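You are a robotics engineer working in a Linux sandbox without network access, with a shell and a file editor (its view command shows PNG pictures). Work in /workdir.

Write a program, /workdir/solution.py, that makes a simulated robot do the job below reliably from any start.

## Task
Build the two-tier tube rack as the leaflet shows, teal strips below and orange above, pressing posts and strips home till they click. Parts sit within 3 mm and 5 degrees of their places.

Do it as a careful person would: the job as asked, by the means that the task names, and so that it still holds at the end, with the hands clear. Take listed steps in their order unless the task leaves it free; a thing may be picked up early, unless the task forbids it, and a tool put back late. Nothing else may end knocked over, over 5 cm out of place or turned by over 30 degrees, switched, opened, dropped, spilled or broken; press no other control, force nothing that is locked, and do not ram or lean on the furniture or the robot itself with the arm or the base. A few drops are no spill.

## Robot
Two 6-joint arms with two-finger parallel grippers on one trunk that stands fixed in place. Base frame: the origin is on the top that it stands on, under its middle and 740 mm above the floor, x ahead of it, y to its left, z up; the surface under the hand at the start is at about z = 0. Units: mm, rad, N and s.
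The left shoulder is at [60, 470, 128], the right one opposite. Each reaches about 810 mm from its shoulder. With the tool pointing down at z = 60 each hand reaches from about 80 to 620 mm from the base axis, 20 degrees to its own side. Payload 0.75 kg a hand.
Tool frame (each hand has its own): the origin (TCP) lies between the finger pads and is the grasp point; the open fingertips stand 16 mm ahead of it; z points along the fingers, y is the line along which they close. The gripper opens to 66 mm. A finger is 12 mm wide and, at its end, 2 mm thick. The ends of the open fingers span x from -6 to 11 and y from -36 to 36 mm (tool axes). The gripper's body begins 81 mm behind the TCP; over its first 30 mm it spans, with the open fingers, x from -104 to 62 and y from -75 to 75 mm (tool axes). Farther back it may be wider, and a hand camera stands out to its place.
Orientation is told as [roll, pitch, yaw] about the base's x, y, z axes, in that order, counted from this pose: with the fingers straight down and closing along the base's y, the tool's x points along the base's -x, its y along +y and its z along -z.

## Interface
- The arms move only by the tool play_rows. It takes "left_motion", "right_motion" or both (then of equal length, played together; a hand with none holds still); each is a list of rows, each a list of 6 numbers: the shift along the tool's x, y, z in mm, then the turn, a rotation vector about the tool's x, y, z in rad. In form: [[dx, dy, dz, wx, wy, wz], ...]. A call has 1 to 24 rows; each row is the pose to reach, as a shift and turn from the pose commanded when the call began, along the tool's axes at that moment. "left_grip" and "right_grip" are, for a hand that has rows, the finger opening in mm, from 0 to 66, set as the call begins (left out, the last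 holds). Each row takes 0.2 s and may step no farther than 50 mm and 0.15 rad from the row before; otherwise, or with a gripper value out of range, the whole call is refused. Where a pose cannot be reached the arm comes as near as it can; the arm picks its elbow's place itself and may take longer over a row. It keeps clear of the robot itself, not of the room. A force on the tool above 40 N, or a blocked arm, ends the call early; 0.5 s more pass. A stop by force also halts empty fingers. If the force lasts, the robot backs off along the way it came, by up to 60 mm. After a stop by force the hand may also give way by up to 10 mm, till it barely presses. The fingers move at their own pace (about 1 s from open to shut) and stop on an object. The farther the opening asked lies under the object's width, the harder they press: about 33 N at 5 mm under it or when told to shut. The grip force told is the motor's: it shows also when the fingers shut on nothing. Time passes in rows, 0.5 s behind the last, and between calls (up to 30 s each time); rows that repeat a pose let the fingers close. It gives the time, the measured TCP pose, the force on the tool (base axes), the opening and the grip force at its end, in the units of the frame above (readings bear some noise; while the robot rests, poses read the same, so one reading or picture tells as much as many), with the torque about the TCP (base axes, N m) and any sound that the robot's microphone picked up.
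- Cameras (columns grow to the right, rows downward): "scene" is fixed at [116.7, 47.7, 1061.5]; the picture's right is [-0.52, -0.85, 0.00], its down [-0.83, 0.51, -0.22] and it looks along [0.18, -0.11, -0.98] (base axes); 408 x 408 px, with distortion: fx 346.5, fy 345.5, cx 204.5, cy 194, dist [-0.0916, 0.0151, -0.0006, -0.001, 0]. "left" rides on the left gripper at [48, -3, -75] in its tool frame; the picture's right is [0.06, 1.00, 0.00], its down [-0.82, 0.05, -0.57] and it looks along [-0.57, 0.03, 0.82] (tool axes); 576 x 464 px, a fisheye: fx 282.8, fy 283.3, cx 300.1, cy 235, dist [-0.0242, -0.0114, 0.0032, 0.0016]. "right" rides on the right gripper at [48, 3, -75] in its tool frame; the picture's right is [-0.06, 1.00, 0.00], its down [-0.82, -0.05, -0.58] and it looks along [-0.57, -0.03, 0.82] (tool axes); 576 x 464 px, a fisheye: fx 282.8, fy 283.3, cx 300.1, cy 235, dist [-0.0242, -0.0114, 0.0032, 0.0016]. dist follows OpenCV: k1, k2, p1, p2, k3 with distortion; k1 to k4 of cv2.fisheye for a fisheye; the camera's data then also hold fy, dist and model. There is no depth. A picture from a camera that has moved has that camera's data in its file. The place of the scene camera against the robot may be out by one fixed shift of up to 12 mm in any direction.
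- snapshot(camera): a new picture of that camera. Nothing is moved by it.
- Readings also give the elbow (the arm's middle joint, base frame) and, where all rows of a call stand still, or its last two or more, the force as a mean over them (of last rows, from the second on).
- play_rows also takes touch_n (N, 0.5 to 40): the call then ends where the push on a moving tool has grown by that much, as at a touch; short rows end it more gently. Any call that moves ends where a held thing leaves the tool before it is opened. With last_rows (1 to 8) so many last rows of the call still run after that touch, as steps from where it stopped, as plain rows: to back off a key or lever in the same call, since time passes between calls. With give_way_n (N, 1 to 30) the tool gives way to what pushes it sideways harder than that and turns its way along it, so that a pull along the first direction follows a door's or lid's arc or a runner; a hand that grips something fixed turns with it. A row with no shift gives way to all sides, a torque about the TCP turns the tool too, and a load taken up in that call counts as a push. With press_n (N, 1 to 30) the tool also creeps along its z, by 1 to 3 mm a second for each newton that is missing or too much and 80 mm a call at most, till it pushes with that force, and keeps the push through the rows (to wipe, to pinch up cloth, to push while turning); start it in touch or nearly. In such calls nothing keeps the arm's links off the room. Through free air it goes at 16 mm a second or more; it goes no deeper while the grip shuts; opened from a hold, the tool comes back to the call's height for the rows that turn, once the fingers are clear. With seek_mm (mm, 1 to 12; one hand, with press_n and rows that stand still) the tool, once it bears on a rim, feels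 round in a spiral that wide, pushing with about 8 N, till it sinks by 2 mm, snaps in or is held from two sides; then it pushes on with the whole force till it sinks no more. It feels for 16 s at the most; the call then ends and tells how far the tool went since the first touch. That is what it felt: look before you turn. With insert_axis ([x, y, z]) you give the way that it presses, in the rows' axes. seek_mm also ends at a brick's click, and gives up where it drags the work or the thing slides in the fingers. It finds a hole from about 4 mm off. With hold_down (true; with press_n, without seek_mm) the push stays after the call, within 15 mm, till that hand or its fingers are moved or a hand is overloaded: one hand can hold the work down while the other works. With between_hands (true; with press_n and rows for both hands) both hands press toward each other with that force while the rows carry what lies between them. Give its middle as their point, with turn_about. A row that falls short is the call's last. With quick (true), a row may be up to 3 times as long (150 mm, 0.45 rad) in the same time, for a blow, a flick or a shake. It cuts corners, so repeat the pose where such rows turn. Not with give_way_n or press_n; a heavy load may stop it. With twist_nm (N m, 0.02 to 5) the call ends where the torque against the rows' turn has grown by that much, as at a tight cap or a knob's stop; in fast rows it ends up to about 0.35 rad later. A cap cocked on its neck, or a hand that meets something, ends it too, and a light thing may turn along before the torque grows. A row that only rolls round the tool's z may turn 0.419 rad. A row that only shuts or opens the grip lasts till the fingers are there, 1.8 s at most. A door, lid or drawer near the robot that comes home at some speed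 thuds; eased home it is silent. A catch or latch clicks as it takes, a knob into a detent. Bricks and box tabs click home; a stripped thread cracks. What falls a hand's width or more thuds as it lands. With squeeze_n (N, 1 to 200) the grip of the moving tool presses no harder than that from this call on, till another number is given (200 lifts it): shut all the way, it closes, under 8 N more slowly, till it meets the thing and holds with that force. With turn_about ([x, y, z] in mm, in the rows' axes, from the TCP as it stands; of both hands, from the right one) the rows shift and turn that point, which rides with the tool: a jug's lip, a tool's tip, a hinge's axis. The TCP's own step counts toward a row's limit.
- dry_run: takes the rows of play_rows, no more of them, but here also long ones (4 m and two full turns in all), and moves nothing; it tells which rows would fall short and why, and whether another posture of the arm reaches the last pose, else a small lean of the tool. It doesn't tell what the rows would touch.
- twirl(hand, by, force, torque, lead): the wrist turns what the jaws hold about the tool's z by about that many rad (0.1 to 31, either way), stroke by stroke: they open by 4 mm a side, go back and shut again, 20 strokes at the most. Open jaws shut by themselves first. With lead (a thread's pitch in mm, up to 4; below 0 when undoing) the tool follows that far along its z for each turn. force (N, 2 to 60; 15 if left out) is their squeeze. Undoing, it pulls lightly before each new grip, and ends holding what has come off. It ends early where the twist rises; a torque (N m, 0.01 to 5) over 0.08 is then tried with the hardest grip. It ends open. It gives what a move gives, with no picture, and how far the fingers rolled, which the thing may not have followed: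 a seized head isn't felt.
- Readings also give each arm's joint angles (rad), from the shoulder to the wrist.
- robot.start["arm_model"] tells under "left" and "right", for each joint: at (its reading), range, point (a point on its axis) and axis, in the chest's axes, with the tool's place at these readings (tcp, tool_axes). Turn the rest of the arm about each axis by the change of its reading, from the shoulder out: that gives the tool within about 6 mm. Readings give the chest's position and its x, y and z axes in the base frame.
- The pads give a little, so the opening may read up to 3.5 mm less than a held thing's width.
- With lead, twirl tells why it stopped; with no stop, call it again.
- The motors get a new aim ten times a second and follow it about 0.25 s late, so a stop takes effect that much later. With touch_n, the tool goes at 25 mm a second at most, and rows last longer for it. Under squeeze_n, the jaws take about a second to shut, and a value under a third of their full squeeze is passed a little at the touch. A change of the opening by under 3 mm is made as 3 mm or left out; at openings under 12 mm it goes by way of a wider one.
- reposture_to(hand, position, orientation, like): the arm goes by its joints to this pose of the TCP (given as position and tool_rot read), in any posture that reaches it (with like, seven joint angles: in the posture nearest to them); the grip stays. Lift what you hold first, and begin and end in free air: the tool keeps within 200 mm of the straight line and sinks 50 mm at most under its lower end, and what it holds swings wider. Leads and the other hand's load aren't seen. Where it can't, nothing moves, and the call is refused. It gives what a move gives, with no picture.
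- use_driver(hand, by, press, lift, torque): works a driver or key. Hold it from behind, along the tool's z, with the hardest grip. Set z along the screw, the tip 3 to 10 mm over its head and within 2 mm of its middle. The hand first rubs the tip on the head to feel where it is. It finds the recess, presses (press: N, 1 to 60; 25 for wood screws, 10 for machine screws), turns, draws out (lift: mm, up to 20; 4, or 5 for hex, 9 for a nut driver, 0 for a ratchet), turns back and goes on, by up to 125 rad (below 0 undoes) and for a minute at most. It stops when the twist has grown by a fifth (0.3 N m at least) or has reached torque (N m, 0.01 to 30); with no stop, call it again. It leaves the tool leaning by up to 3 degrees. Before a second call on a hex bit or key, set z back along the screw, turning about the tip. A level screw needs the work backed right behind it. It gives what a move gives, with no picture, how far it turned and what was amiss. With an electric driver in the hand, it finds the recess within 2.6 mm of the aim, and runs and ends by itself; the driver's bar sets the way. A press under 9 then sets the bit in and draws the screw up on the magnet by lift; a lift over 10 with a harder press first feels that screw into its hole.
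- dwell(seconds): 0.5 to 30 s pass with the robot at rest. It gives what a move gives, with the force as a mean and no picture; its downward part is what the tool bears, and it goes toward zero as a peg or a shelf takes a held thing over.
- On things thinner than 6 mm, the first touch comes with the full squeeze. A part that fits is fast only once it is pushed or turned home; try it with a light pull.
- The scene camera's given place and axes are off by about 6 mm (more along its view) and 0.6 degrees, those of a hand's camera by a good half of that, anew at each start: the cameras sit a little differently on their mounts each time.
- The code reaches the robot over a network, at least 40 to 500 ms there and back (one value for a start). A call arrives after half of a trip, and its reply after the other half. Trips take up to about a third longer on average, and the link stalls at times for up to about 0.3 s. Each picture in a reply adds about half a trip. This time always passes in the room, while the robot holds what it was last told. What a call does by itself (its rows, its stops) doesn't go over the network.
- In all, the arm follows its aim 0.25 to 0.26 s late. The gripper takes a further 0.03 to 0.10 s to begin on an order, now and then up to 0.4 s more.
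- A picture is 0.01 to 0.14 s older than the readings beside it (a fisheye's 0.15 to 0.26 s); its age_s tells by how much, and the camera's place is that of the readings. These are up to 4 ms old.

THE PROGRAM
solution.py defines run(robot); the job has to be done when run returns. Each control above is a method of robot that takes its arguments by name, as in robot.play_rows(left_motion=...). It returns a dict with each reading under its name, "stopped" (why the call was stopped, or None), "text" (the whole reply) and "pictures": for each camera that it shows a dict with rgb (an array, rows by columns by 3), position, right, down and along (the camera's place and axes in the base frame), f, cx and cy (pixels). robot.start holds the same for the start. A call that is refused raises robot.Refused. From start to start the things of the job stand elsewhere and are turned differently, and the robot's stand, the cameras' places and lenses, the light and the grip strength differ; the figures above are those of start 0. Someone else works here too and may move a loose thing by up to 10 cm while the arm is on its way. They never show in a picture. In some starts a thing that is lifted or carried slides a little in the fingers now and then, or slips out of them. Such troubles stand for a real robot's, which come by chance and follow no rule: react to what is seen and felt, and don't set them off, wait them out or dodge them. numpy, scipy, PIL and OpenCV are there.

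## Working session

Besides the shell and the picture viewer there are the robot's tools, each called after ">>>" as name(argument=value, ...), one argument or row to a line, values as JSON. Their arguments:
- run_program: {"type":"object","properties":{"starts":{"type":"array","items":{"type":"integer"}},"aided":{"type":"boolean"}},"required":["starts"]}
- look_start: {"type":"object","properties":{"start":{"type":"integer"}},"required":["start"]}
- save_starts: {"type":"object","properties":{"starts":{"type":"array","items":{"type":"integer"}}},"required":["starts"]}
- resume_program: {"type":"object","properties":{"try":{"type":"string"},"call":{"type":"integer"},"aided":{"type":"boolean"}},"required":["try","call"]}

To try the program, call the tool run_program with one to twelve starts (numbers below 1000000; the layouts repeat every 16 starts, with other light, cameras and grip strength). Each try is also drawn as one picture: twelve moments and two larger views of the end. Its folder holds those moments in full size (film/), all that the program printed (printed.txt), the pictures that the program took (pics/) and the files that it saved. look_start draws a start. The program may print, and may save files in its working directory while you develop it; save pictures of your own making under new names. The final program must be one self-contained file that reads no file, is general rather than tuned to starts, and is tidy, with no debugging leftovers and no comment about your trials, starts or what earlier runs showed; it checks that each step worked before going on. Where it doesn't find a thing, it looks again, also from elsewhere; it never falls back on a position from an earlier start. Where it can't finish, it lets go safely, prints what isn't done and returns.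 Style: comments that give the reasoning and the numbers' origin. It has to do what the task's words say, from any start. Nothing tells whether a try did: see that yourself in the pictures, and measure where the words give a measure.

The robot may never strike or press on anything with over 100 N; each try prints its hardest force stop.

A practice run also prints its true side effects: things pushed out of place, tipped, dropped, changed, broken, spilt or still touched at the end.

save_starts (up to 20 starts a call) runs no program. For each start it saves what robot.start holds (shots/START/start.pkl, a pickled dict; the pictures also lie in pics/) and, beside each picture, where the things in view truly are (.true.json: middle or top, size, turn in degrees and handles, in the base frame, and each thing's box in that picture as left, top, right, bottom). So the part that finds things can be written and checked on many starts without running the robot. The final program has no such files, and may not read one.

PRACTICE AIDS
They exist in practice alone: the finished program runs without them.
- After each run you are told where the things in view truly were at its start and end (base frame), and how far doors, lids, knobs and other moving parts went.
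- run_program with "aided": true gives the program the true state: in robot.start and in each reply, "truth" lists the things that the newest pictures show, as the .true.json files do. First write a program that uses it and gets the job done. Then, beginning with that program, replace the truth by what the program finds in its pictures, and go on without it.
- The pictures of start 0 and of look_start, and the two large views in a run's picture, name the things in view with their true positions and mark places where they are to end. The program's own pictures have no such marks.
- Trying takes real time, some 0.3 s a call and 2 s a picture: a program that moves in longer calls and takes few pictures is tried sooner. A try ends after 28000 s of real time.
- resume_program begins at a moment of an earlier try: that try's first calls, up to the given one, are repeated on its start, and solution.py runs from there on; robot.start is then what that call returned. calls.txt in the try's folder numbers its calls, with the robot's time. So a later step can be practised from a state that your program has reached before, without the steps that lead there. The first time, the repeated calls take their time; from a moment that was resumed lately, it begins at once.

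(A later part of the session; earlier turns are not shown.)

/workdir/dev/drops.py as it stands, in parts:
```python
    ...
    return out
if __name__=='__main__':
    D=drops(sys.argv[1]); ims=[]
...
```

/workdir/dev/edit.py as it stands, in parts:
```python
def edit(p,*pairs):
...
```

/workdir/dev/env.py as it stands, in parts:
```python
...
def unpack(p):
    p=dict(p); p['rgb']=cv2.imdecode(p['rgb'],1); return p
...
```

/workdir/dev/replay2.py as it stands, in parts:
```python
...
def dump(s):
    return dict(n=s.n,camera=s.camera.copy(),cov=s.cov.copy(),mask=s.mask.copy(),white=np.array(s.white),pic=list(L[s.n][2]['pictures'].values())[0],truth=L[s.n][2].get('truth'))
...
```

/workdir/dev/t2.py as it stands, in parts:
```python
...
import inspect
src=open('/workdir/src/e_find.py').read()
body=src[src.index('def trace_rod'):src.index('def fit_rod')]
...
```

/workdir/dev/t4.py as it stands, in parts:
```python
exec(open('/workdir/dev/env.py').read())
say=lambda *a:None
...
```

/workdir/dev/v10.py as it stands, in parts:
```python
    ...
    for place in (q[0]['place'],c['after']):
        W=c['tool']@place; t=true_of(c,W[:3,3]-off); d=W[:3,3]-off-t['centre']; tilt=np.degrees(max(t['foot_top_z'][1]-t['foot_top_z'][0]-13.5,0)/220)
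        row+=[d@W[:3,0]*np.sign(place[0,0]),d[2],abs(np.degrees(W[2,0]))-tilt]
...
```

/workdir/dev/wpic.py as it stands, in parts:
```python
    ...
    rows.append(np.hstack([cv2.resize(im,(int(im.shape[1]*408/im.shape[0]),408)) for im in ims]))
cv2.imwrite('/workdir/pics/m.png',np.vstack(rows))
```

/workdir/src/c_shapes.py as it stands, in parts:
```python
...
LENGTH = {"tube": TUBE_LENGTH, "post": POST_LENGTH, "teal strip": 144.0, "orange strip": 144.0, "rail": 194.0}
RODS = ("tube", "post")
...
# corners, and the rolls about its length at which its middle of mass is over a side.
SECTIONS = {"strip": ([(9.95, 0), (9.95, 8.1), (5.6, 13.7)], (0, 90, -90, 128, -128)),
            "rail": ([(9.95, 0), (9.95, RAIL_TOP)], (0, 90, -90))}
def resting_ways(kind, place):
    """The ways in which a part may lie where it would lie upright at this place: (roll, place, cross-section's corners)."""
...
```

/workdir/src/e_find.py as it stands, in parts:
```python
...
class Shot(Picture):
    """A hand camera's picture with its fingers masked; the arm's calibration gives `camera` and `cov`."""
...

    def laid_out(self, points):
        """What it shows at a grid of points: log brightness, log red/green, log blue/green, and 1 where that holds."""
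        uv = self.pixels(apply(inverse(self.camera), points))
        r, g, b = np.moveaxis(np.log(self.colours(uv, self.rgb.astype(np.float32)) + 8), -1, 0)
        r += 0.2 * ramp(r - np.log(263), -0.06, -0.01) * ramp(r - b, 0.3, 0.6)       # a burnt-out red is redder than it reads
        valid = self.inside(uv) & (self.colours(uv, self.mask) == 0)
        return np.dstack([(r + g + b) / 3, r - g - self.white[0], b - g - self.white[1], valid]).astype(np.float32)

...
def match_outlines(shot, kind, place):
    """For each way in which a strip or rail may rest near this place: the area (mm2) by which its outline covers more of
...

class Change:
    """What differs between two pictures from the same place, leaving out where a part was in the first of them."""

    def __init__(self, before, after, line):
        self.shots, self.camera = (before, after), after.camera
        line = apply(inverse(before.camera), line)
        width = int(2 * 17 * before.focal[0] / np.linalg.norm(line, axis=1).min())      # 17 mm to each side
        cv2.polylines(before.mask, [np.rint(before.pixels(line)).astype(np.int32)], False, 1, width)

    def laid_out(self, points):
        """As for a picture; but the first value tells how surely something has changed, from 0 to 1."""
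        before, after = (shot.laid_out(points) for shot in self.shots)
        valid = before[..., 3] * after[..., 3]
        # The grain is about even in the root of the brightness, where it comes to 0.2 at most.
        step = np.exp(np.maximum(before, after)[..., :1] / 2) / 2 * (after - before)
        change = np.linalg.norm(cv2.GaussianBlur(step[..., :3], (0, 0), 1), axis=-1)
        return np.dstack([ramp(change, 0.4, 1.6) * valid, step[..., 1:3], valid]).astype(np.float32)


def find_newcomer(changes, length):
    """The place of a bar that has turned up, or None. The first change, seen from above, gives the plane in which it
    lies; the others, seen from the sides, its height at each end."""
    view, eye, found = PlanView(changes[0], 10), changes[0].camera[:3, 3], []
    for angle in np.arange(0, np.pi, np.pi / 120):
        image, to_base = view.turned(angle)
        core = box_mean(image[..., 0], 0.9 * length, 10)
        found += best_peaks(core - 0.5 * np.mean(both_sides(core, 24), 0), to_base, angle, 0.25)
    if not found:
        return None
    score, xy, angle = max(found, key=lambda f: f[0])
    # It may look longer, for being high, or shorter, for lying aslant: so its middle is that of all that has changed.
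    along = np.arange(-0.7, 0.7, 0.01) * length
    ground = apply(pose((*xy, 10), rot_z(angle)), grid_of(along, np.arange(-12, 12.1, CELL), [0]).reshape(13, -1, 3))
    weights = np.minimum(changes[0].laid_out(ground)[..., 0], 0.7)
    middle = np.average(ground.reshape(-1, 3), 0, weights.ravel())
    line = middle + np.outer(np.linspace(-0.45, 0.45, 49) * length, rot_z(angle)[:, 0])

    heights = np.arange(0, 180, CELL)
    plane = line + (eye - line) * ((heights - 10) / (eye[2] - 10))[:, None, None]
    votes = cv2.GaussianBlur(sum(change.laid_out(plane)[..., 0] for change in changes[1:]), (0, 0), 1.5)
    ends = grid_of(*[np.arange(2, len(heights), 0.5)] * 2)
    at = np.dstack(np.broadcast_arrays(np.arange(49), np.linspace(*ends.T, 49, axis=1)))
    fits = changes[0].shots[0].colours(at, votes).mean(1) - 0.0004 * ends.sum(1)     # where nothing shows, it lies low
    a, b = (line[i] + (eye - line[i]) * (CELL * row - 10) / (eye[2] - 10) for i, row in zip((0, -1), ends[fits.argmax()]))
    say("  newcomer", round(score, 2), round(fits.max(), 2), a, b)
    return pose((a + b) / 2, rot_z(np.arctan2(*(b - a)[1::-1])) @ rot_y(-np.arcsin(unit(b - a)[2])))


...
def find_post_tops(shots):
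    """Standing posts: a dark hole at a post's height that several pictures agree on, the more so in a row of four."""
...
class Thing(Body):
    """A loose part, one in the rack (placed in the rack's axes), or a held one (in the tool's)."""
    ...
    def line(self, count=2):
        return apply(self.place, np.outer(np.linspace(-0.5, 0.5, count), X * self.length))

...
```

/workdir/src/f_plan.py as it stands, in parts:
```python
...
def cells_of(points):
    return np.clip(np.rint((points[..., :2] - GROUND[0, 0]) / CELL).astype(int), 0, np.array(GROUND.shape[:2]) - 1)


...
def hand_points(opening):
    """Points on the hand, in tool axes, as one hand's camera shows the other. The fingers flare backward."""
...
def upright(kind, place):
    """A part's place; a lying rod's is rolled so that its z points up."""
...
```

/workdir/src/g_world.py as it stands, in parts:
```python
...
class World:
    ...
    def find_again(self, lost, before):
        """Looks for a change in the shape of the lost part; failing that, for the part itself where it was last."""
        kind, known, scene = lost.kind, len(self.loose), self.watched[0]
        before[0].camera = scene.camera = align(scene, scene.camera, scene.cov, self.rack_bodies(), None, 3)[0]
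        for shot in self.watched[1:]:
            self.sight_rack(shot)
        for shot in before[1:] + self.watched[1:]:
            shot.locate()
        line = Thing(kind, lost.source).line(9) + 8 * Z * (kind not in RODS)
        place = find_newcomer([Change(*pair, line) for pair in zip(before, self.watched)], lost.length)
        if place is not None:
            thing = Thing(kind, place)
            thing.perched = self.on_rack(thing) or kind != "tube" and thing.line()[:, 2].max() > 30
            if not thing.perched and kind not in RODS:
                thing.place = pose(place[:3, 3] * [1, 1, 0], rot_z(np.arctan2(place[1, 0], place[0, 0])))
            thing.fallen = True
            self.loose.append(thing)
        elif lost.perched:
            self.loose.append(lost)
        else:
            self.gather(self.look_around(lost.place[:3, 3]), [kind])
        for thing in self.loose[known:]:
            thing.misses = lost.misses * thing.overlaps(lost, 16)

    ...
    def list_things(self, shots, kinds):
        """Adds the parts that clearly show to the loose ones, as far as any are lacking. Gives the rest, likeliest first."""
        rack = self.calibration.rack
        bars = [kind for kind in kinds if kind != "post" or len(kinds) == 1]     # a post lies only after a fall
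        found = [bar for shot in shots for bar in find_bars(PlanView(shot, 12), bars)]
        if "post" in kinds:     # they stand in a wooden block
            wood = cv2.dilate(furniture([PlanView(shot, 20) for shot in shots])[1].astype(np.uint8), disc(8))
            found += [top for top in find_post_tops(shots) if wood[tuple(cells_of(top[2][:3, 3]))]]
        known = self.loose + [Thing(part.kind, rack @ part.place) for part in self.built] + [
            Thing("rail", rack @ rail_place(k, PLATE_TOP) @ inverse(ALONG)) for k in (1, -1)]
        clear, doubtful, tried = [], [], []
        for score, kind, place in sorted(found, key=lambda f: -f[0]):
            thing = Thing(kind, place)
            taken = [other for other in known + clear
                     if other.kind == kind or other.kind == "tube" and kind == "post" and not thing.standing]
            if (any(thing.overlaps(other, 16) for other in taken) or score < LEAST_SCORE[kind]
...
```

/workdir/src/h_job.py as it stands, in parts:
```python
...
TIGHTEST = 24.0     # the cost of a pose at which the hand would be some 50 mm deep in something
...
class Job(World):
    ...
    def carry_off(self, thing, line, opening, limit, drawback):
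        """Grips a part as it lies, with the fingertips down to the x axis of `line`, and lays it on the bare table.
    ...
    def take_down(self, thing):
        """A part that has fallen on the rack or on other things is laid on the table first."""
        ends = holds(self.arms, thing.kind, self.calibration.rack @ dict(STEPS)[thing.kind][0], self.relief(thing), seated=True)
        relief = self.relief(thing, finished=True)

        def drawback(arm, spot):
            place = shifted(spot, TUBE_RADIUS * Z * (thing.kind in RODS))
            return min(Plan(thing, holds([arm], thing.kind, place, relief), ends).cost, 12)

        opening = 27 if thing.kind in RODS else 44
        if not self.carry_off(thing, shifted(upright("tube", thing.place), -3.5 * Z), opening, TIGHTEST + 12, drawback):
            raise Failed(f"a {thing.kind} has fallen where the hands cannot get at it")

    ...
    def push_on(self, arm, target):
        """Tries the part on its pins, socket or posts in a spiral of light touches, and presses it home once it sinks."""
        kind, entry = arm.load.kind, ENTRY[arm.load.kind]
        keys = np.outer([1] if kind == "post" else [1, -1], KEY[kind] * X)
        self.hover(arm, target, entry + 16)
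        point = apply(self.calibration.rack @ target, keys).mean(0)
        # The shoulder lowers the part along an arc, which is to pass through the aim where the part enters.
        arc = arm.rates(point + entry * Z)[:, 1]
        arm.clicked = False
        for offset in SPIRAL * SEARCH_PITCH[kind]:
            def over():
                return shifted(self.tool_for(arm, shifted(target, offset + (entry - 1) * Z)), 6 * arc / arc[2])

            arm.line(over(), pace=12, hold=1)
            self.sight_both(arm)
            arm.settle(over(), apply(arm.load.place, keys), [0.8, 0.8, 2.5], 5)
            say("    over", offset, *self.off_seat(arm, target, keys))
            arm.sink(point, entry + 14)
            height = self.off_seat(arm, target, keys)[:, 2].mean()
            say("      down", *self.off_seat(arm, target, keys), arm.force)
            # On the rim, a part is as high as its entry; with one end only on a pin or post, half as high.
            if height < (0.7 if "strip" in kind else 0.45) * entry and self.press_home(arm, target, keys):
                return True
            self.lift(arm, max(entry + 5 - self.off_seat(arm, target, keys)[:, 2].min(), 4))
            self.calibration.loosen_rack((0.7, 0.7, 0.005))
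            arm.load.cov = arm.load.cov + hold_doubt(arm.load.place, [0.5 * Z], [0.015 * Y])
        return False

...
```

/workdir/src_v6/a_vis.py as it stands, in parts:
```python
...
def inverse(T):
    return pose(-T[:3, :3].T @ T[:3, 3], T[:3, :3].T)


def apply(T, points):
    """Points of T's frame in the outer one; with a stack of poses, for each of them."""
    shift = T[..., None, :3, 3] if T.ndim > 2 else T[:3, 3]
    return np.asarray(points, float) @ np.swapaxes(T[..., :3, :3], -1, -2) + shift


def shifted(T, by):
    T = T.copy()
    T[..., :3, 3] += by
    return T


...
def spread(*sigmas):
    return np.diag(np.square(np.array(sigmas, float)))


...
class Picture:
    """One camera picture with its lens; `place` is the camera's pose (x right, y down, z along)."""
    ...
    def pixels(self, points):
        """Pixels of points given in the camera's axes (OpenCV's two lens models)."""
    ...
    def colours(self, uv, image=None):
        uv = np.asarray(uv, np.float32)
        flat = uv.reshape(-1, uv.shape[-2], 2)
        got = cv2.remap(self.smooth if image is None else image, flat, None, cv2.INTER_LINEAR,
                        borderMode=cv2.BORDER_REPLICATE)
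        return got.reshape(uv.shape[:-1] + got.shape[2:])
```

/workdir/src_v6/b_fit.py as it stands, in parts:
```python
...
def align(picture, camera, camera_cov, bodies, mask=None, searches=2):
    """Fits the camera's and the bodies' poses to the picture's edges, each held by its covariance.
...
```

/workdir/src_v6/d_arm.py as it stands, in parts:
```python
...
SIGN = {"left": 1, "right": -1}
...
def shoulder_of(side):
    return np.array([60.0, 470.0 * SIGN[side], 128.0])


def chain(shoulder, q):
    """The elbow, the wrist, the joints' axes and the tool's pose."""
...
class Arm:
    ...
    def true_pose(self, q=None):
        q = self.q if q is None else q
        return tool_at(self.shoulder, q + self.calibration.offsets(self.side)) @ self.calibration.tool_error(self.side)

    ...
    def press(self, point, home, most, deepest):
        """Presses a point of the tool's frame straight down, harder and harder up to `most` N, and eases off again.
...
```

```bash
cd /workdir; cp -r src src_v7; python3 - <<'E'
exec(open('/workdir/dev/edit.py').read())
edit('e_find.py',
(('class Change:','    def laid_out(self, points):\n        """As for a picture'),'''class Change:
    """What differs between two pictures from the same place."""

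    def __init__(self, before, after):
        self.shots, self.camera = (before, after), after.camera

    def leave_out(self, points, radius):
        shot = self.shots[0]
        points = apply(inverse(shot.camera), points)
        points = points[points[:, 2] > radius]
        for uv, size in zip(np.rint(shot.pixels(points)).astype(int).tolist(), shot.focal[0] * radius / points[:, 2]):
            cv2.circle(shot.mask, uv, int(size), 1, -1)

'''))
edit('g_world.py',
('''        line = Thing(kind, lost.source).line(9) + 8 * Z * (kind not in RODS)
        place = find_newcomer([Change(*pair, line) for pair in zip(before, self.watched)], lost.length)
''','''        changes = [Change(*pair) for pair in zip(before, self.watched)]
        for change in changes:
            change.leave_out(Thing(kind, lost.source).line(30) + 8 * Z * (kind not in RODS), 17)
        for arm in self.arms:       # they never come back to quite the same place
            changes[0].leave_out(apply(arm.true_pose(), hand_points(66)), 28)
            elbow, wrist, _, _ = chain(arm.shoulder, arm.q)
            changes[0].leave_out(np.linspace([arm.shoulder - 80 * Z, elbow, wrist], [elbow, wrist, arm.true_pose()[:3, 3]], 12)[:9].reshape(-1, 3), 85)
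        place = find_newcomer(changes, lost.length)
'''))
E
cat > dev/t_change.py <<'E'
exec(open('/workdir/dev/env.py').read())
def shot_of(d):
    s=Shot.__new__(Shot); Picture.__init__(s,unpack(d['pic'])); s.camera,s.cov,s.mask,s.white=d['camera'].copy(),d['cov'].copy(),d['mask'].copy(),d['white']; return s
def changes_of(c):
    ch=[Change(shot_of(b),shot_of(a)) for b,a in c['pairs']]; kind=c['kind']
    for change in ch: change.leave_out(Thing(kind, c['source']).line(30) + 8 * Z * (kind not in RODS), 17)
    for side,q in zip(SIGN,c['qs']):
        sh=shoulder_of(side); elbow, wrist, _, T = chain(sh, q)
        ch[0].leave_out(apply(T, hand_points(66)), 28)
        ch[0].leave_out(np.linspace([sh - 80 * Z, elbow, wrist], [elbow, wrist, T[:3, 3]], 12)[:9].reshape(-1, 3), 85)
    return ch
if __name__=='__main__':
  for run in sys.argv[1:]:
    D=open(f'runs/{run}/debug.txt').read().split('\n')
    for c in pickle.load(open(f'runs/{run}/cases2.pkl','rb'))[1]:
        prev=[l for l in D if l and c['n']-14<int(l.split()[0])<c['n'] and ('DROP' in l or 'gripped' in l and 'gripped 0.0' not in l)]
        if not prev or len(c['pairs'])<3: continue
        t=c['pairs'][0][1]['truth'] or []
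        tr=[(x['centre'],x['tilt']) for x in t if c['kind'].split()[-1] in x['name'] and not any(np.linalg.norm(np.array(x['centre'][:2])-p[:2,3])<22 for k,p in c['loose']+[(k,c['rack']@p) for k,p in c['built']] if k==c['kind'])]
        print(run[-2:],c['n'],c['kind'],prev[-1][4:45],tr)
        ch=changes_of(c)
        for i in range(3): 
            if find_newcomer(ch[i:]+ch[:i],LENGTH[c['kind']]) is None: print('  none')
E
python3 dev/t_change.py 025_start80 025_start81 025_start82 2>&1 | awk '/^[0-9]/{printf "\n%s\n   ",$0; next}{sub(/ *newcomer/,""); gsub(/ +/," "); gsub(/\.[0-9]? /," ");printf "%s |",$0}'; cat dev/replay.out | grep -v "^Not"
```

```text
80 250 teal strip DROP teal strip [ 375. -499.   23.] rack  []
    none | 0 0 [415 -74 20 ] [282 5 55 ] | 0.37 0.35 [ 269 -408 118 ] [ 264 -330 145 ] |
80 293 teal strip     gripped 13.0 [-16.5   5.4  38.5] [-7. []
    0.34 1 [556 71 12 ] [431 92 4 ] | 0.96 0.61 [587 512 49 ] [614 507 110 ] | 0.78 0.51 [431 -25 74 ] [323 -17 74 ] |
81 285 teal strip DROP teal strip [420. 108. 142.] rack [ 9 []
    0.95 1.99 [454 55 4 ] [427 171 39 ] | 0.96 0.81 [450 169 143 ] [475 233 117 ] | 0.98 0 [ 566 -115 20 ] [522 -45 65 ] |
81 302 teal strip     gripped 6.9 [38.5  3.  -2.2] [ 2.5 -4 []
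    0.92 1.67 [ 164 -100 4 ] [248 -1 4 ] | 0.72 1.64 [194 -81 4 ] [263 30 4 ] | 0.88 1.69 [167 -90 4 ] [247 11 6 ] |
81 346 teal strip DROP teal strip [251. -19.  82.] rack [-3 []
    0.81 1.55 [339 -57 4 ] [216 -14 9 ] | 0.68 1.58 [358 -52 8 ] [230 -25 8 ] | 0.62 1.39 [350 -45 11 ] [221 -31 4 ] |
81 367 teal strip     gripped 18.9 [13.  -0.2 -2. ] [ 2.1 - []
    0.97 0.71 [113 135 4 ] [202 230 4 ] | 0.93 0.55 [312 -27 4 ] [188 16 4 ] | 0.76 0.15 [292 -65 4.] [169 -17 4 ] |
81 393 teal strip DROP teal strip [155. 184.  45.] rack [15 []
    none | 0.45 0.09 [413 -5 66 ] [441 57 23 ] | none |
81 422 teal strip DROP teal strip [158. 181.  23.] rack [15 []
    none | 0.92 -0 [584 -99 4 ] [584 32 4 ] | none |
81 455 teal strip DROP teal strip [256.  86. 110.] rack [ 6 []
    0.93 2 [290 28 4 ] [234 146 4 ] | 0.95 2 [288 28 4 ] [238 149 4 ] | 0.71 1.91 [293 4 4 ] [240 125 4 ] |
81 479 teal strip DROP teal strip [258.  87.  63.] rack [ 6 []
    none | 0.56 0.04 [304 42 4 ] [251 162 4 ] | none |
81 891 post DROP post [ 317. -390.  121.] rack [-405. [([310.0, -418.0, 27.0], 94)]
    none | none | 0.92 0.95 [ 382 -510 15 ] [ 347 -402 36 ] |
82 256 teal strip DROP teal strip [376. -15. 176.] rack [-1 []
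    0 1.99 [320 -16 30 ] [448 -16 30 ] | 0.92 0.99 [523 -29 59 ] [569 30 11 ] | 0.83 0.99 [ 579 -136 4 ] [543 -49 42 ] |
82 293 teal strip DROP teal strip [441. 163. 103.] rack [16 []
    0 1.61 [372 129 22 ] [503 162 6 ] | 0.72 1.58 [377 130 21 ] [505 165 8.] | 0.45 0.46 [ 566 -182 18 ] [ 695 -109 4 ] |
82 440 teal strip     gripped 13.1 [25.9 -0.3  1. ] [ 1.7 - []
    0.85 1 [590 308 4 ] [500 402 4 ] | none | none |
82 489 teal strip DROP teal strip [166.  80.  28.] rack [ 6 []
    0.96 1 [169 16 4 ] [162 146 4 ] | 0.94 0 [180 19 4 ] [180 151 4 ] | 0.72 0.95 [169 -0 4 ] [169 130 4 ] |
82 519 teal strip DROP teal strip [ 407. -110.   81.] rack  []
    0 1 [ 459 -162 16 ] [ 334 -129 19 ] | 0.62 0.33 [192 23 9 ] [185 149 4 ] | 0.84 1.82 [ 460 -155 16 ] [ 334 -135 16 ] |
82 621 post DROP post [373.   2. 122.] rack [ -1.  41 [([384.0, 16.0, 37.0], 90)]
    0.61 1.23 [338 1 7 ] [437 34 44 ] | 0.62 1.13 [335 2 32 ] [439 30 39 ] | 0.63 0.62 [425 -83 82 ] [390 -64 135 ] |025_start84 18 10 511 512
025_start85 10 11 836 837
025_start82 20 13 758 759
025_start81 14 18 1045 1046
025_start80 6 4 388 389
025_start86 14 27 729 730
end at 62 snapshot of 217
021_start51 0 0 62 217
end at 62 play_rows of 187
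021_start57 0 0 62 187
```

```bash
cd /workdir; python3 dev/t_change.py 025_start84 025_start85 025_start86 2>&1 | awk '/^[0-9]/{printf "\n%s\n   ",$0; next}{sub(/ *newcomer/,""); gsub(/ +/," "); printf "%s |",$0}' | cut -c1-200; cat dev/replay.out | grep -v "^Not" | tail -n +7
```

```text
84 157 tube DROP tube [151. 201.  84.] rack [226. 214 [([143.0, 210.0, 21.0], 126)]
    0.77 0.62 [ 79.5 168.7 5. ] [248.1 250.4 31. ] | 0.37 0.27 [412.2 216.1 179. ] [439.8 310.2 151. ] | none |
84 241 teal strip DROP teal strip [498. 240.  42.] rack [ 2 []
    none | 0.97 0.73 [442.3 168.5 149. ] [468.3 229.2 123. ] | 0.89 0.98 [ 555.4 -107.7 28. ] [515.7 -36.6 68. ] |
84 307 teal strip DROP teal strip [401.  44.  78.] rack [ 6 []
    0.82 1.99 [363.2 -8.4 28. ] [441.9 89.1 33. ] | 0.77 1.98 [367.1 -4.4 36. ] [445.8 87.8 36. ] | 0.65 1.98 [351.4 -12.2 30. ] [449.2 76.5 24. ] |
84 326 teal strip     gripped 18.8 [ 0.3 -0.2  2.8] [-3.8   []
    0.96 0.18 [ 68.1 116.5 4. ] [198.3 116.5 4. ] | 0.64 0.24 [336.7 -13.2 25. ] [414.1 80.3 18. ] | 0.77 0.81 [379.9 -15.5 17. ] [457.8 64.7 27. ] |
84 350 teal strip DROP teal strip [307.  58. 164.] rack [ 7 []
    0.89 1.83 [266.6 -5. 4. ] [210.3 107.5 20. ] | 0.86 1.91 [266.4 -6.2 4. ] [225.8 118.9 4. ] | 0.77 1.85 [273. -12.8 4. ] [207. 96.8 7. ] |
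85 292 teal strip DROP teal strip [380. -51. 168.] rack [ 6 []
    0.9 1.99 [322.1 -52.5 30. ] [450. -52.5 30. ] | 0.9 0.98 [526.2 62.5 56. ] [564.6 139.4 13. ] | 0.88 0.99 [ 581.7 -140.6 4. ] [559.9 -34.6 26. ] |
85 312 teal strip     gripped 19.0 [-12.9  -1.7   1.6] [-2. []
    0.98 0.56 [ 186.6 -251. 4. ] [ 94.5 -158.9 4. ] | 0.65 0.63 [327.3 -59.5 4. ] [458.9 -59.5 4. ] | 0.58 0.59 [326.4 -54.4 8. ] [456.6 -54.4 8. ] |
85 420 post DROP post [267. 104. 142.] rack [-92. -92 [([218.0, 53.0, 9.0], 93)]
    0.93 1.26 [189.5 5.6 4. ] [265.8 94.9 4. ] | 0.94 1.27 [182.2 18. 9. ] [259.9 109. 13. ] | 0.94 1.54 [191.4 9.7 4. ] [268.5 100. 4. ] |
85 665 rail DROP rail [302.  94. 316.] rack [-80. -58 [([324.0, 75.0, 46.0], 1)]
    0.84 1.04 [398.3 114.2 178. ] [406.4 268.5 178. ] | 0.83 0.45 [390.4 162. 4. ] [413.5 337.7 4. ] | 0.94 1.0 [ 579.4 -173.9 4. ] [574.8 3.3 4. ] |
85 730 rail DROP rail [ 532. -383.   32.] rack [403.  [([555.0, -400.0, 11.0], 90)]
    0.97 0.81 [ 512.6 -484.6 12. ] [ 618.7 -346.3 12. ] | 0.3 0.36 [298. 53.9 88. ] [259.1 184.4 84. ] | 0.44 0.92 [ 426.7 -525.1 29. ] [ 574.4 -417.5 10. ] |
86 160 tube DROP tube [ 204. -162.  161.] rack [-84.  [([205.0, -166.0, 6.0], 3)]
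    0.38 0.9 [ 281.6 -230.8 7. ] [139.1 -96.3 4. ] | none | 0.74 0.06 [ 274.1 -411.6 4. ] [ 263.5 -210.9 4. ] |
86 294 teal strip DROP teal strip [ 442. -213.   95.] rack  []
    0.8 1.36 [ 435.4 -299.9 20. ] [ 336.2 -254.5 4. ] | none | 0.62 1.54 [ 452.8 -323.8 4. ] [ 342.3 -252.4 14. ] |
86 330 teal strip     gripped 13.1 [-25.7   0.2  -1.5] [ 0. []
    0.9 0.01 [ 181.5 -224.4 4. ] [ 96.6 -125.1 4. ] | 0.26 0.68 [473.7 59. 108. ] [506.4 119.9 74. ] | 0.96 0.17 [563.9 -63. 4. ] [538.4 31.5 31. ] |
86 366 teal strip DROP teal strip [ 127. -180.   48.] rack  []
    none | none | 0.3 0.03 [ 434.8 -154.6 4. ] [427.9 -23.2 4. ] |
86 396 teal strip DROP teal strip [ 379. -201.   86.] rack  []
    0.96 1.89 [ 433.2 -240.4 16. ] [ 308.8 -238.5 11. ] | none | 0.79 1.9 [ 307.8 -251.8 10. ] [ 437.4 -251.8 10. ] |
86 512 post DROP post [ 456. -355.  170.] rack [-255. [([456.0, -353.0, 65.0], 0)]
    0.41 0.18 [ 343.7 -222.7 179. ] [ 301.2 -172.1 162. ] | none | 0.33 0.16 [ 402.5 -291.4 113. ] [ 346. -238.9 46. ] |
end at 62 snapshot of 217
021_start51 0 0 62 217
end at 62 play_rows of 187
021_start57 0 0 62 187
    return dict(n=s.n,camera=s.camera.copy(),cov=s.cov.copy(),mask=s.mask.copy(),white=np.array(s.white),pic=list(L[s.n][2]['pictures'].values())[0],truth=L[s.n][2].get('truth'))
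                                                                                                ^^^^^^^
AttributeError: 'Shot' object has no attribute 'white'
    return dict(n=s.n,camera=s.camera.copy(),cov=s.cov.copy(),mask=s.mask.copy(),white=np.array(s.white),pic=list(L[s.n][2]['pictures'].values())[0],truth=L[s.n][2].get('truth'))
                                                                                                ^^^^^^^
AttributeError: 'Shot' object has no attribute 'white'
```

```bash
cd /workdir; sed -i "s/white=np.array(s.white)/white=np.array(s.arm.white if hasattr(s,'arm') else s.white)/" dev/replay2.py; sleep 100; ls runs/*/cases2.pkl; pgrep -fa replay2 | head
```

```text
runs/021_start51/cases2.pkl
runs/021_start57/cases2.pkl
runs/025_start80/cases2.pkl
runs/025_start81/cases2.pkl
runs/025_start82/cases2.pkl
runs/025_start84/cases2.pkl
runs/025_start85/cases2.pkl
runs/025_start86/cases2.pkl
11325 xargs -P2 -I{} sh -c OMP_NUM_THREADS=1 OPENBLAS_NUM_THREADS=1 python3 dev/replay2.py {} 2>&1 | tail -3
11433 sh -c OMP_NUM_THREADS=1 OPENBLAS_NUM_THREADS=1 python3 dev/replay2.py 024_start81 2>&1 | tail -3
11436 sh -c OMP_NUM_THREADS=1 OPENBLAS_NUM_THREADS=1 python3 dev/replay2.py 024_start82 2>&1 | tail -3
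```

```bash
cd /workdir; python3 - <<'E'
exec(open('/workdir/dev/edit.py').read())
edit('g_world.py',
("change.leave_out(Thing(kind, lost.source).line(30) + 8 * Z * (kind not in RODS), 17)","change.leave_out(Thing(kind, lost.source).line(30) + 10 * Z * (kind not in RODS), 28 if kind == \"rail\" else 19)"),
("found += [top for top in find_post_tops(shots) if wood[tuple(cells_of(top[2][:3, 3]))]]","found += [top for top in find_post_tops(shots) if len(shots) > 3 or wood[tuple(cells_of(top[2][:3, 3]))]]"),
("# they stand in a wooden block","# they stand in a wooden block; to believe in one elsewhere takes many pictures"),
)
edit('e_find.py',
("to_base, angle, 0.25)","to_base, angle, 0.45)"),
("0.0004 * ends.sum(1)","0.002 * ends.sum(1)"))
edit('c_shapes.py',("(0, 90, -90, 128, -128))","(0, 90, -90, 128, -128, 180))"))
edit('h_job.py',
('''        opening = 27 if thing.kind in RODS else 44
        if not self.carry_off(thing, shifted(upright("tube", thing.place), -3.5 * Z), opening, TIGHTEST + 12, drawback):
''','''        # Its place is known to 10 mm or so: the fingers open wide, if they have the room.
        line, width = shifted(upright("tube", thing.place), -3.5 * Z), 12 if thing.kind in RODS else 28
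        if not any(self.carry_off(thing, line, width + spare, limit, drawback) for spare, limit in ((32, 12), (15, TIGHTEST + 6))):
'''),
('''            # On the rim, a part is as high as its entry; with one end only on a pin or post, half as high.
''','''            if kind == "post" and 0.45 < height / entry < 0.82:     # wedged in its socket by the arc: a light, straight push
                height = arm.press(apply(arm.load.place, keys[0]), point, 12, 0)[2]
            # On the rim, a part is as high as its entry; with one end only on a pin or post, half as high.
'''))
E
sed -i 's/line(30) + 8 \* Z \* (kind not in RODS), 17)/line(30) + 10 * Z * (kind not in RODS), 28 if kind == "rail" else 19)/' dev/t_change.py
while pgrep -f replay2.py >/dev/null; do sleep 5; done
(for r in 022_start60 022_start68 023_start56 023_start68 023_start73 024_start81 024_start82; do [ -f runs/$r/cases2.pkl ] || echo $r; done | xargs -P2 -I{} sh -c 'OMP_NUM_THREADS=1 OPENBLAS_NUM_THREADS=1 python3 dev/replay2.py {} 2>&1 | tail -1' > dev/replay.out 2>&1 &) ; python3 dev/t_change.py 025_start85 025_start82 2>&1 | awk '/^[0-9]/{printf "\n%s\n   ",$0; n=0; next}{sub(/ *newcomer/,""); gsub(/ +/," "); if(!n++)printf "%s |",$0}' | cut -c1-200; sleep 300; cat dev/replay.out
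```

```text
85 292 teal strip DROP teal strip [380. -51. 168.] rack [ 6 []
    0.9 1.94 [322.6 -52.2 28. ] [450.6 -52.2 28. ] |
85 312 teal strip     gripped 19.0 [-12.9  -1.7   1.6] [-2. []
    0.98 0.55 [ 186.6 -251. 4. ] [ 94.5 -158.9 4. ] |
85 420 post DROP post [267. 104. 142.] rack [-92. -92 [([218.0, 53.0, 9.0], 93)]
    0.93 1.25 [189.5 5.6 4. ] [265.8 94.9 4. ] |
85 665 rail DROP rail [302.  94. 316.] rack [-80. -58 [([324.0, 75.0, 46.0], 1)]
    0.66 1.76 [238. 67.9 27. ] [412.7 69.5 20. ] |
85 730 rail DROP rail [ 532. -383.   32.] rack [403.  [([555.0, -400.0, 11.0], 90)]
    0.99 0.37 [ 515.3 -486. 4. ] [ 622. -346.9 4. ] |
82 256 teal strip DROP teal strip [376. -15. 176.] rack [-1 []
    0.9 1.94 [321.2 -16.8 28. ] [449.2 -16.8 28. ] |
82 293 teal strip DROP teal strip [441. 163. 103.] rack [16 []
    0.9 1.52 [372.5 129.3 21. ] [502.9 161.8 7. ] |
82 440 teal strip     gripped 13.1 [25.9 -0.3  1. ] [ 1.7 - []
    0.85 0.99 [590. 308.5 4. ] [500.4 402.9 4. ] |
82 489 teal strip DROP teal strip [166.  80.  28.] rack [ 6 []
    0.96 0.99 [169.1 16.6 4. ] [162.2 146.5 4. ] |
82 519 teal strip DROP teal strip [ 407. -110.   81.] rack  []
    0.9 1.87 [ 460.2 -162.7 15. ] [ 334.3 -129.2 19. ] |
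82 621 post DROP post [373.   2. 122.] rack [ -1.  41 [([384.0, 16.0, 37.0], 90)]
    0.61 1.19 [338.9 1.3 7. ] [437.5 34. 44. ] |
022_start60 20 0 863 864
023_start56 8 0 460 461
022_start68 52 0 2501 2502
023_start68 8 0 340 341
023_start73 8 0 584 585
```

```bash
cd /workdir; sleep 45; cat dev/replay.out | tail -2; cat > dev/t_rest.py <<'E'
__name__='x'; exec(open('/workdir/dev/t_change.py').read())
cv2.setNumThreads(1)
C=[]
for f in sorted(glob.glob('runs/*/cases2.pkl')):
    R=pickle.load(open(f,'rb'))[0]; last=None
    for a,b in zip(R[::2],R[1::2]):
        if last is not None and np.linalg.norm(last-a['place'][:3,3])<4: continue
        last=a['place'][:3,3]; C.append((a,b))
out=[];ims=[]
for i,(a,b) in enumerate(C):
    kind,place,areas,ev,sup=a['kind'],a['place'],0,0,0; shots=[shot_of(a),shot_of(b)]
    for s in shots:
        found=match_outlines(s,kind,place); areas=areas+np.array([x for x,_ in found]); place=found[areas.argmax()][1]
    E=[]
    for j,(roll,way,_) in enumerate(resting_ways(kind,place)):
        T=found[j][1]@inverse(place)@way; e=[]
        cov=np.kron(np.eye(2),T[:3,:3].T@place[:3,:3]); cov=cov@spread(4,4,1.2,0.02,0.01,0.03)@cov.T
        for s in shots:
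            t=Thing(kind,T,cov); align(s,s.camera,np.zeros((6,6)),[t],s.mask,3); e.append((t.evidence,t.support*t.seen,t.seen))
        E.append(np.sum(e,0))
    E=np.array(E)
    tr=[(x['tilt'],x['foot_top_z']) for x in a['truth'] or [] if 'rail' in x['name'] and kind=='rail' and np.linalg.norm(np.array(x['centre'][:2])-place[:2,3])<40]
    print(i,a['run'][:3],a['run'][-2:],a['n'],kind[0],areas.argmax(),(areas/100).round().astype(int),'|',(E[:,1]/E[:,2]).argmax(),(100*E[:,1]/E[:,2]).round().astype(int),E[:,0].round().astype(int),tr,flush=True)
    out.append((areas,E))
    s=shots[0]; x,y=np.meshgrid(np.arange(-110,110,0.8),np.arange(-28,28,0.8))
    im=np.vstack([s.colours(s.pixels(apply(inverse(s.camera),apply(place,np.dstack([x,y,0*x+8])))),s.rgb.astype(np.float32)) for s in shots])
    im=np.ascontiguousarray((255*(im/255)**0.7).clip(0,255).astype(np.uint8)[...,::-1]); cv2.putText(im,str(i),(3,14),0,0.5,(0,255,255),1); ims.append(im)
while len(ims)%7: ims.append(0*ims[0])
cv2.imwrite('pics/m.png',np.vstack([np.hstack(ims[i:i+7]) for i in range(0,len(ims),7)])); pickle.dump(out,open('dev/rest.pkl','wb'))
E
python3 dev/t_rest.py | sed 's/  */ /g'
```

```text
023_start68 8 0 340 341
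023_start73 8 0 584 585
0 022 60 706 o 0 [59 33 34 53 51 58] | 0 [92 25 35 57 65 87] [163 36 49 59 62 54] []
1 022 60 770 o 0 [63 30 32 57 54 62] | 5 [ 91 29 22 49 42 100] [170 25 32 37 34 23] []
2 022 68 1887 r 3 [44 41 50 53 49 50] | 3 [16 19 39 53 37 34] [45 52 81 80 59 62] [(90, [0.0, 21.0])]
3 022 68 1896 r 3 [63 61 72 75 65 68] | 3 [17 20 49 59 39 36] [ 45 53 105 99 65 65] [(90, [0.0, 21.0])]
4 022 68 1904 r 3 [69 67 76 78 74 74] | 3 [17 20 49 59 38 31] [ 40 51 105 99 67 64] [(90, [0.0, 21.0])]
5 022 68 1918 r 3 [67 64 72 77 71 73] | 3 [23 20 46 65 38 31] [ 52 53 105 111 75 75] [(90, [0.0, 21.0])]
6 022 68 1936 r 3 [66 65 71 74 69 69] | 3 [16 20 46 58 43 34] [ 38 51 103 95 77 71] [(90, [0.0, 21.0])]
7 022 68 1945 r 3 [65 60 72 74 66 70] | 3 [13 17 46 59 40 33] [ 33 43 103 98 71 70] [(90, [0.0, 21.0])]
8 022 68 1955 r 3 [84 79 89 94 86 89] | 3 [23 22 49 66 41 31] [ 54 58 115 116 85 78] [(90, [0.0, 21.0])]
9 022 68 1967 r 3 [70 65 78 81 71 75] | 3 [17 20 50 61 36 33] [ 46 49 108 106 62 68] [(90, [0.0, 21.0])]
10 022 68 1983 r 3 [66 66 77 79 76 75] | 3 [18 21 41 52 42 30] [45 51 88 87 68 55] [(90, [0.0, 21.0])]
11 022 68 1992 r 3 [60 56 69 70 61 64] | 3 [18 19 50 57 42 37] [ 40 49 104 97 72 73] [(90, [0.0, 21.0])]
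12 022 68 2011 r 3 [58 55 67 69 60 63] | 3 [18 20 48 55 41 38] [44 48 97 88 68 72] [(90, [0.0, 21.0])]
13 022 68 2027 r 3 [79 76 84 88 82 84] | 3 [21 22 49 66 38 32] [ 50 59 112 116 78 69] [(90, [0.0, 21.0])]
14 022 68 2037 r 3 [70 65 78 81 71 75] | 3 [20 18 51 74 40 37] [ 50 49 102 108 74 79] [(90, [0.0, 21.0])]
15 022 68 2046 r 3 [53 50 61 63 54 56] | 3 [17 20 50 59 39 39] [ 43 48 118 97 66 74] [(90, [0.0, 21.0])]
16 022 68 2056 r 3 [46 43 53 55 47 50] | 3 [17 17 48 61 42 37] [ 36 41 117 101 64 72] [(90, [0.0, 21.0])]
17 022 68 2084 r 3 [37 36 42 44 41 41] | 3 [17 17 32 48 36 25] [39 42 60 75 63 52] [(90, [0.0, 21.0])]
18 022 68 2093 r 3 [39 34 43 46 38 42] | 3 [16 17 50 65 40 33] [ 41 40 122 130 69 66] [(90, [0.0, 21.0])]
19 022 68 2102 r 3 [19 15 24 26 19 22] | 3 [17 16 32 39 32 29] [36 38 68 62 48 59] [(90, [0.0, 21.0])]
20 022 68 2129 r 3 [56 54 62 65 61 61] | 4 [19 18 34 40 47 36] [50 48 75 68 79 78] [(90, [0.0, 21.0])]
21 022 68 2137 r 1 [59 60 57 56 55 56] | 1 [49 61 32 29 34 28] [114 145 65 49 54 52] [(0, [0.0, 34.0])]
22 022 68 2152 r 0 [56 55 53 54 54 54] | 0 [53 23 25 33 26 27] [121 52 55 55 47 60] [(0, [0.0, 34.0])]
23 023 56 413 r 2 [43 44 49 48 45 44] | 2 [32 34 58 46 37 32] [ 67 76 128 78 55 58] [(90, [0.0, 21.0])]
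24 023 56 439 r 0 [ 6 4 0 0 -1 0] | 0 [35 20 19 23 29 35] [81 46 38 36 47 75] [(0, [0.0, 34.0])]
25 023 68 276 r 3 [52 51 50 52 50 51] | 0 [63 45 23 27 25 28] [144 98 47 45 41 57] [(0, [0.0, 34.0])]
26 023 68 281 r 0 [51 50 50 51 49 50] | 0 [65 47 28 31 33 38] [152 110 53 49 45 75] [(0, [0.0, 34.0])]
27 023 68 302 r 0 [44 44 42 43 42 43] | 0 [69 51 23 29 29 41] [162 114 44 40 40 81] [(0, [0.0, 34.0])]
28 023 68 322 r 0 [43 42 41 42 41 42] | 0 [60 37 23 28 31 38] [141 88 45 42 42 68] [(0, [0.0, 34.0])]
29 023 73 253 r 5 [ 93 87 90 95 95 100] | 5 [47 30 40 47 61 68] [101 77 92 86 108 162] [(90, [0.0, 21.0])]
30 023 73 267 r 1 [80 82 76 74 75 74] | 1 [62 75 35 33 40 44] [149 190 76 67 64 92] [(0, [0.0, 34.0])]
31 023 73 293 r 4 [80 78 82 84 87 86] | 4 [15 16 30 35 56 33] [39 41 66 56 95 73] [(90, [0.0, 21.0])]
32 023 73 304 r 0 [88 84 78 81 79 81] | 0 [66 49 28 31 26 38] [174 122 61 53 45 82] [(0, [0.0, 34.0])]
33 024 81 288 t 0 [64 37 38 57 54 61] | 5 [88 23 24 55 59 91] [156 33 27 46 53 53] []
34 024 81 310 t 1 [-67 -46 -46 -53 -68 -70] | 0 [10 0 0 3 4 0] [19 2 1 2 3 0] []
35 024 81 320 t 5 [61 39 39 56 55 66] | 5 [31 39 19 54 27 94] [60 47 25 52 24 51] []
36 024 81 333 t 2 [-15 -15 -4 -12 -19 -16] | 5 [28 14 24 47 12 83] [51 14 45 34 11 56] []
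37 024 81 343 t 5 [42 32 38 34 44 45] | 5 [11 28 22 25 20 33] [17 31 26 19 16 20] []
38 024 81 362 t 0 [36 27 24 34 35 35] | 0 [98 15 20 37 48 81] [176 19 20 30 33 27] []
39 024 82 664 r 1 [-36 -33 -39 -40 -38 -41] | 0 [16 12 14 15 12 13] [36 28 29 23 20 25] [(114, [14.0, 83.0])]
40 024 82 727 r 1 [-43 -43 -47 -49 -47 -46] | 2 [10 11 12 9 10 10] [24 23 22 16 13 21] []
41 024 82 742 r 1 [-109 -109 -115 -118 -117 -117] | 4 [6 7 8 8 9 7] [19 19 20 17 19 18] []
42 024 82 824 r 0 [-59 -59 -67 -68 -66 -66] | 0 [16 14 14 14 16 16] [38 34 26 23 29 36] []
43 024 82 838 r 1 [-13 -12 -17 -18 -19 -19] | 3 [18 20 19 22 21 17] [45 48 48 44 39 41] []
44 024 82 852 r 0 [-49 -50 -63 -63 -63 -61] | 1 [16 22 15 13 13 18] [38 59 38 26 21 35] []
45 024 82 871 r 5 [6 3 3 6 6 8] | 4 [24 23 24 25 29 24] [53 47 46 40 47 47] [(0, [118.0, 152.0])]
46 024 82 885 r 1 [-54 -53 -59 -61 -59 -59] | 3 [20 17 19 23 23 21] [42 37 46 48 47 49] []
47 024 82 943 r 0 [-58 -59 -72 -71 -70 -68] | 2 [14 15 17 13 14 17] [37 41 36 27 22 36] []
48 024 82 994 r 1 [-74 -73 -85 -86 -82 -81] | 5 [14 11 11 11 8 14] [28 25 22 16 16 27] []
49 024 82 1004 r 5 [ -6 -7 -10 -8 -7 -6] | 3 [17 18 19 24 22 23] [35 39 39 37 33 47] []
50 024 82 1015 r 1 [-59 -58 -65 -66 -66 -67] | 5 [13 13 12 13 13 16] [33 32 31 28 30 42] []
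51 024 82 1031 r 5 [4 2 1 3 4 6] | 5 [15 16 20 20 19 22] [31 30 31 25 27 36] []
52 024 82 1094 r 2 [-38 -40 -37 -39 -45 -41] | 5 [13 10 16 17 13 18] [30 25 37 30 25 41] []
53 024 82 1114 r 0 [-65 -68 -80 -77 -79 -75] | 1 [14 18 16 14 13 14] [33 41 38 29 18 30] []
54 024 82 1128 r 0 [-24 -25 -28 -27 -26 -27] | 2 [14 17 19 16 16 15] [33 43 40 32 34 39] []
55 024 82 1151 r 0 [-68 -70 -76 -74 -79 -76] | 1 [ 8 11 8 9 11 9] [24 27 19 17 20 20] []
56 024 82 1161 r 0 [-55 -58 -65 -65 -66 -63] | 4 [13 13 15 15 16 13] [31 32 32 26 23 26] []
57 025 80 252 t 3 [-75 -65 -64 -44 -80 -78] | 0 [0 0 0 0 0 0] [2 1 1 0 0 0] []
58 025 80 274 t 2 [ 8 10 10 10 9 8] | 1 [ 9 17 16 14 13 13] [17 20 22 11 14 5] []
59 025 80 295 t 3 [-72 -63 -63 -43 -77 -75] | 0 [0 0 0 0 0 0] [2 2 1 1 0 0] []
60 025 81 304 t 1 [25 42 33 33 30 25] | 4 [26 60 50 62 68 68] [50 75 70 57 56 38] []
61 025 81 319 t 0 [63 41 40 56 54 59] | 0 [91 22 18 61 57 71] [169 25 20 52 52 49] []
62 025 81 369 t 0 [59 38 39 52 50 56] | 0 [94 21 22 69 60 89] [187 24 25 64 56 54] []
63 025 81 457 t 0 [39 25 26 36 35 38] | 5 [57 21 25 65 62 87] [99 25 34 62 64 54] []
64 025 81 485 t 0 [60 36 37 52 53 59] | 5 [93 22 27 53 62 98] [185 33 32 43 57 53] []
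65 025 82 295 t 0 [59 39 38 52 54 55] | 0 [93 22 29 64 50 76] [169 30 38 54 45 49] []
66 025 82 357 t 5 [62 36 37 57 55 65] | 5 [71 16 16 57 59 98] [128 19 20 60 59 57] []
67 025 82 383 t 1 [-64 -44 -45 -48 -64 -67] | 5 [ 4 2 3 9 3 19] [10 6 3 9 3 9] []
68 025 82 424 t 3 [48 39 37 56 46 48] | 3 [40 40 38 94 54 69] [68 49 42 90 52 48] []
69 025 82 443 t 1 [20 41 31 30 27 17] | 1 [22 65 46 50 53 49] [47 81 54 47 44 29] []
70 025 82 460 t 0 [54 39 38 46 48 49] | 0 [91 19 20 61 46 70] [171 24 23 56 41 43] []
71 025 82 491 t 0 [49 30 30 46 46 48] | 5 [ 93 29 19 55 56 100] [183 36 22 54 57 65] []
72 025 82 521 t 1 [15 37 25 20 22 12] | 5 [33 56 46 48 57 64] [65 70 57 50 54 38] []
73 025 82 545 t 1 [24 40 33 30 28 22] | 1 [32 61 46 35 56 54] [60 79 54 25 48 30] []
74 025 82 560 t 0 [64 44 44 52 55 61] | 0 [96 25 24 66 50 69] [189 30 33 53 46 45] []
75 025 84 283 t 0 [63 41 40 54 54 61] | 0 [89 20 29 57 48 74] [161 22 34 53 45 52] []
76 025 84 328 t 0 [59 37 36 53 51 56] | 0 [96 24 17 71 65 87] [183 28 20 64 65 54] []
77 025 84 352 t 5 [64 45 45 58 55 65] | 5 [68 25 16 57 55 83] [131 40 20 52 45 62] []
78 025 84 379 t 5 [64 39 39 59 55 66] | 5 [68 28 25 61 45 93] [127 37 34 54 46 58] []
79 025 84 455 t 5 [65 47 48 56 57 67] | 5 [74 28 27 62 57 85] [143 40 37 57 53 59] []
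80 025 84 478 t 5 [42 33 34 44 37 44] | 5 [72 24 22 57 41 73] [127 36 32 48 30 49] []
81 025 84 495 t 5 [63 36 37 58 56 67] | 5 [ 68 22 23 59 50 100] [130 27 34 62 40 49] []
82 025 85 314 t 0 [45 31 32 43 39 42] | 0 [94 19 22 67 55 75] [181 24 27 61 48 51] []
83 025 85 697 r 1 [11 17 7 6 11 7] | 1 [40 51 24 30 29 35] [ 85 106 45 38 36 50] [(0, [0.0, 34.0])]
84 025 85 732 r 0 [21 17 16 21 20 21] | 3 [19 20 45 52 40 34] [42 43 86 80 59 61] [(90, [0.0, 21.0])]
85 025 85 799 r 0 [ -92 -95 -101 -101 -102 -101] | 2 [ 7 8 12 11 9 7] [13 16 21 14 10 13] []
86 025 85 818 r 1 [-44 -41 -58 -50 -51 -52] | 4 [13 14 17 10 24 15] [38 46 50 26 46 39] []
87 025 86 296 t 1 [ 7 20 17 10 13 3] | 4 [21 49 43 36 53 48] [39 56 56 33 54 26] []
88 025 86 312 t 1 [12 14 13 11 12 9] | 4 [21 32 14 32 39 19] [42 45 18 24 33 12] []
89 025 86 332 t 1 [13 35 24 20 19 9] | 5 [24 50 50 37 69 76] [46 59 58 36 60 38] []
90 025 86 345 t 0 [43 27 28 40 36 41] | 0 [90 23 33 60 46 80] [155 28 38 55 37 44] []
91 025 86 372 t 0 [59 36 38 53 53 54] | 5 [90 25 21 58 56 98] [164 30 26 56 52 49] []
92 025 86 398 t 1 [24 41 34 29 31 20] | 1 [19 57 38 46 56 40] [41 78 49 35 54 31] []
93 025 86 411 t 0 [62 38 38 53 56 60] | 5 [ 98 20 25 68 61 100] [193 25 30 62 56 54] []
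```

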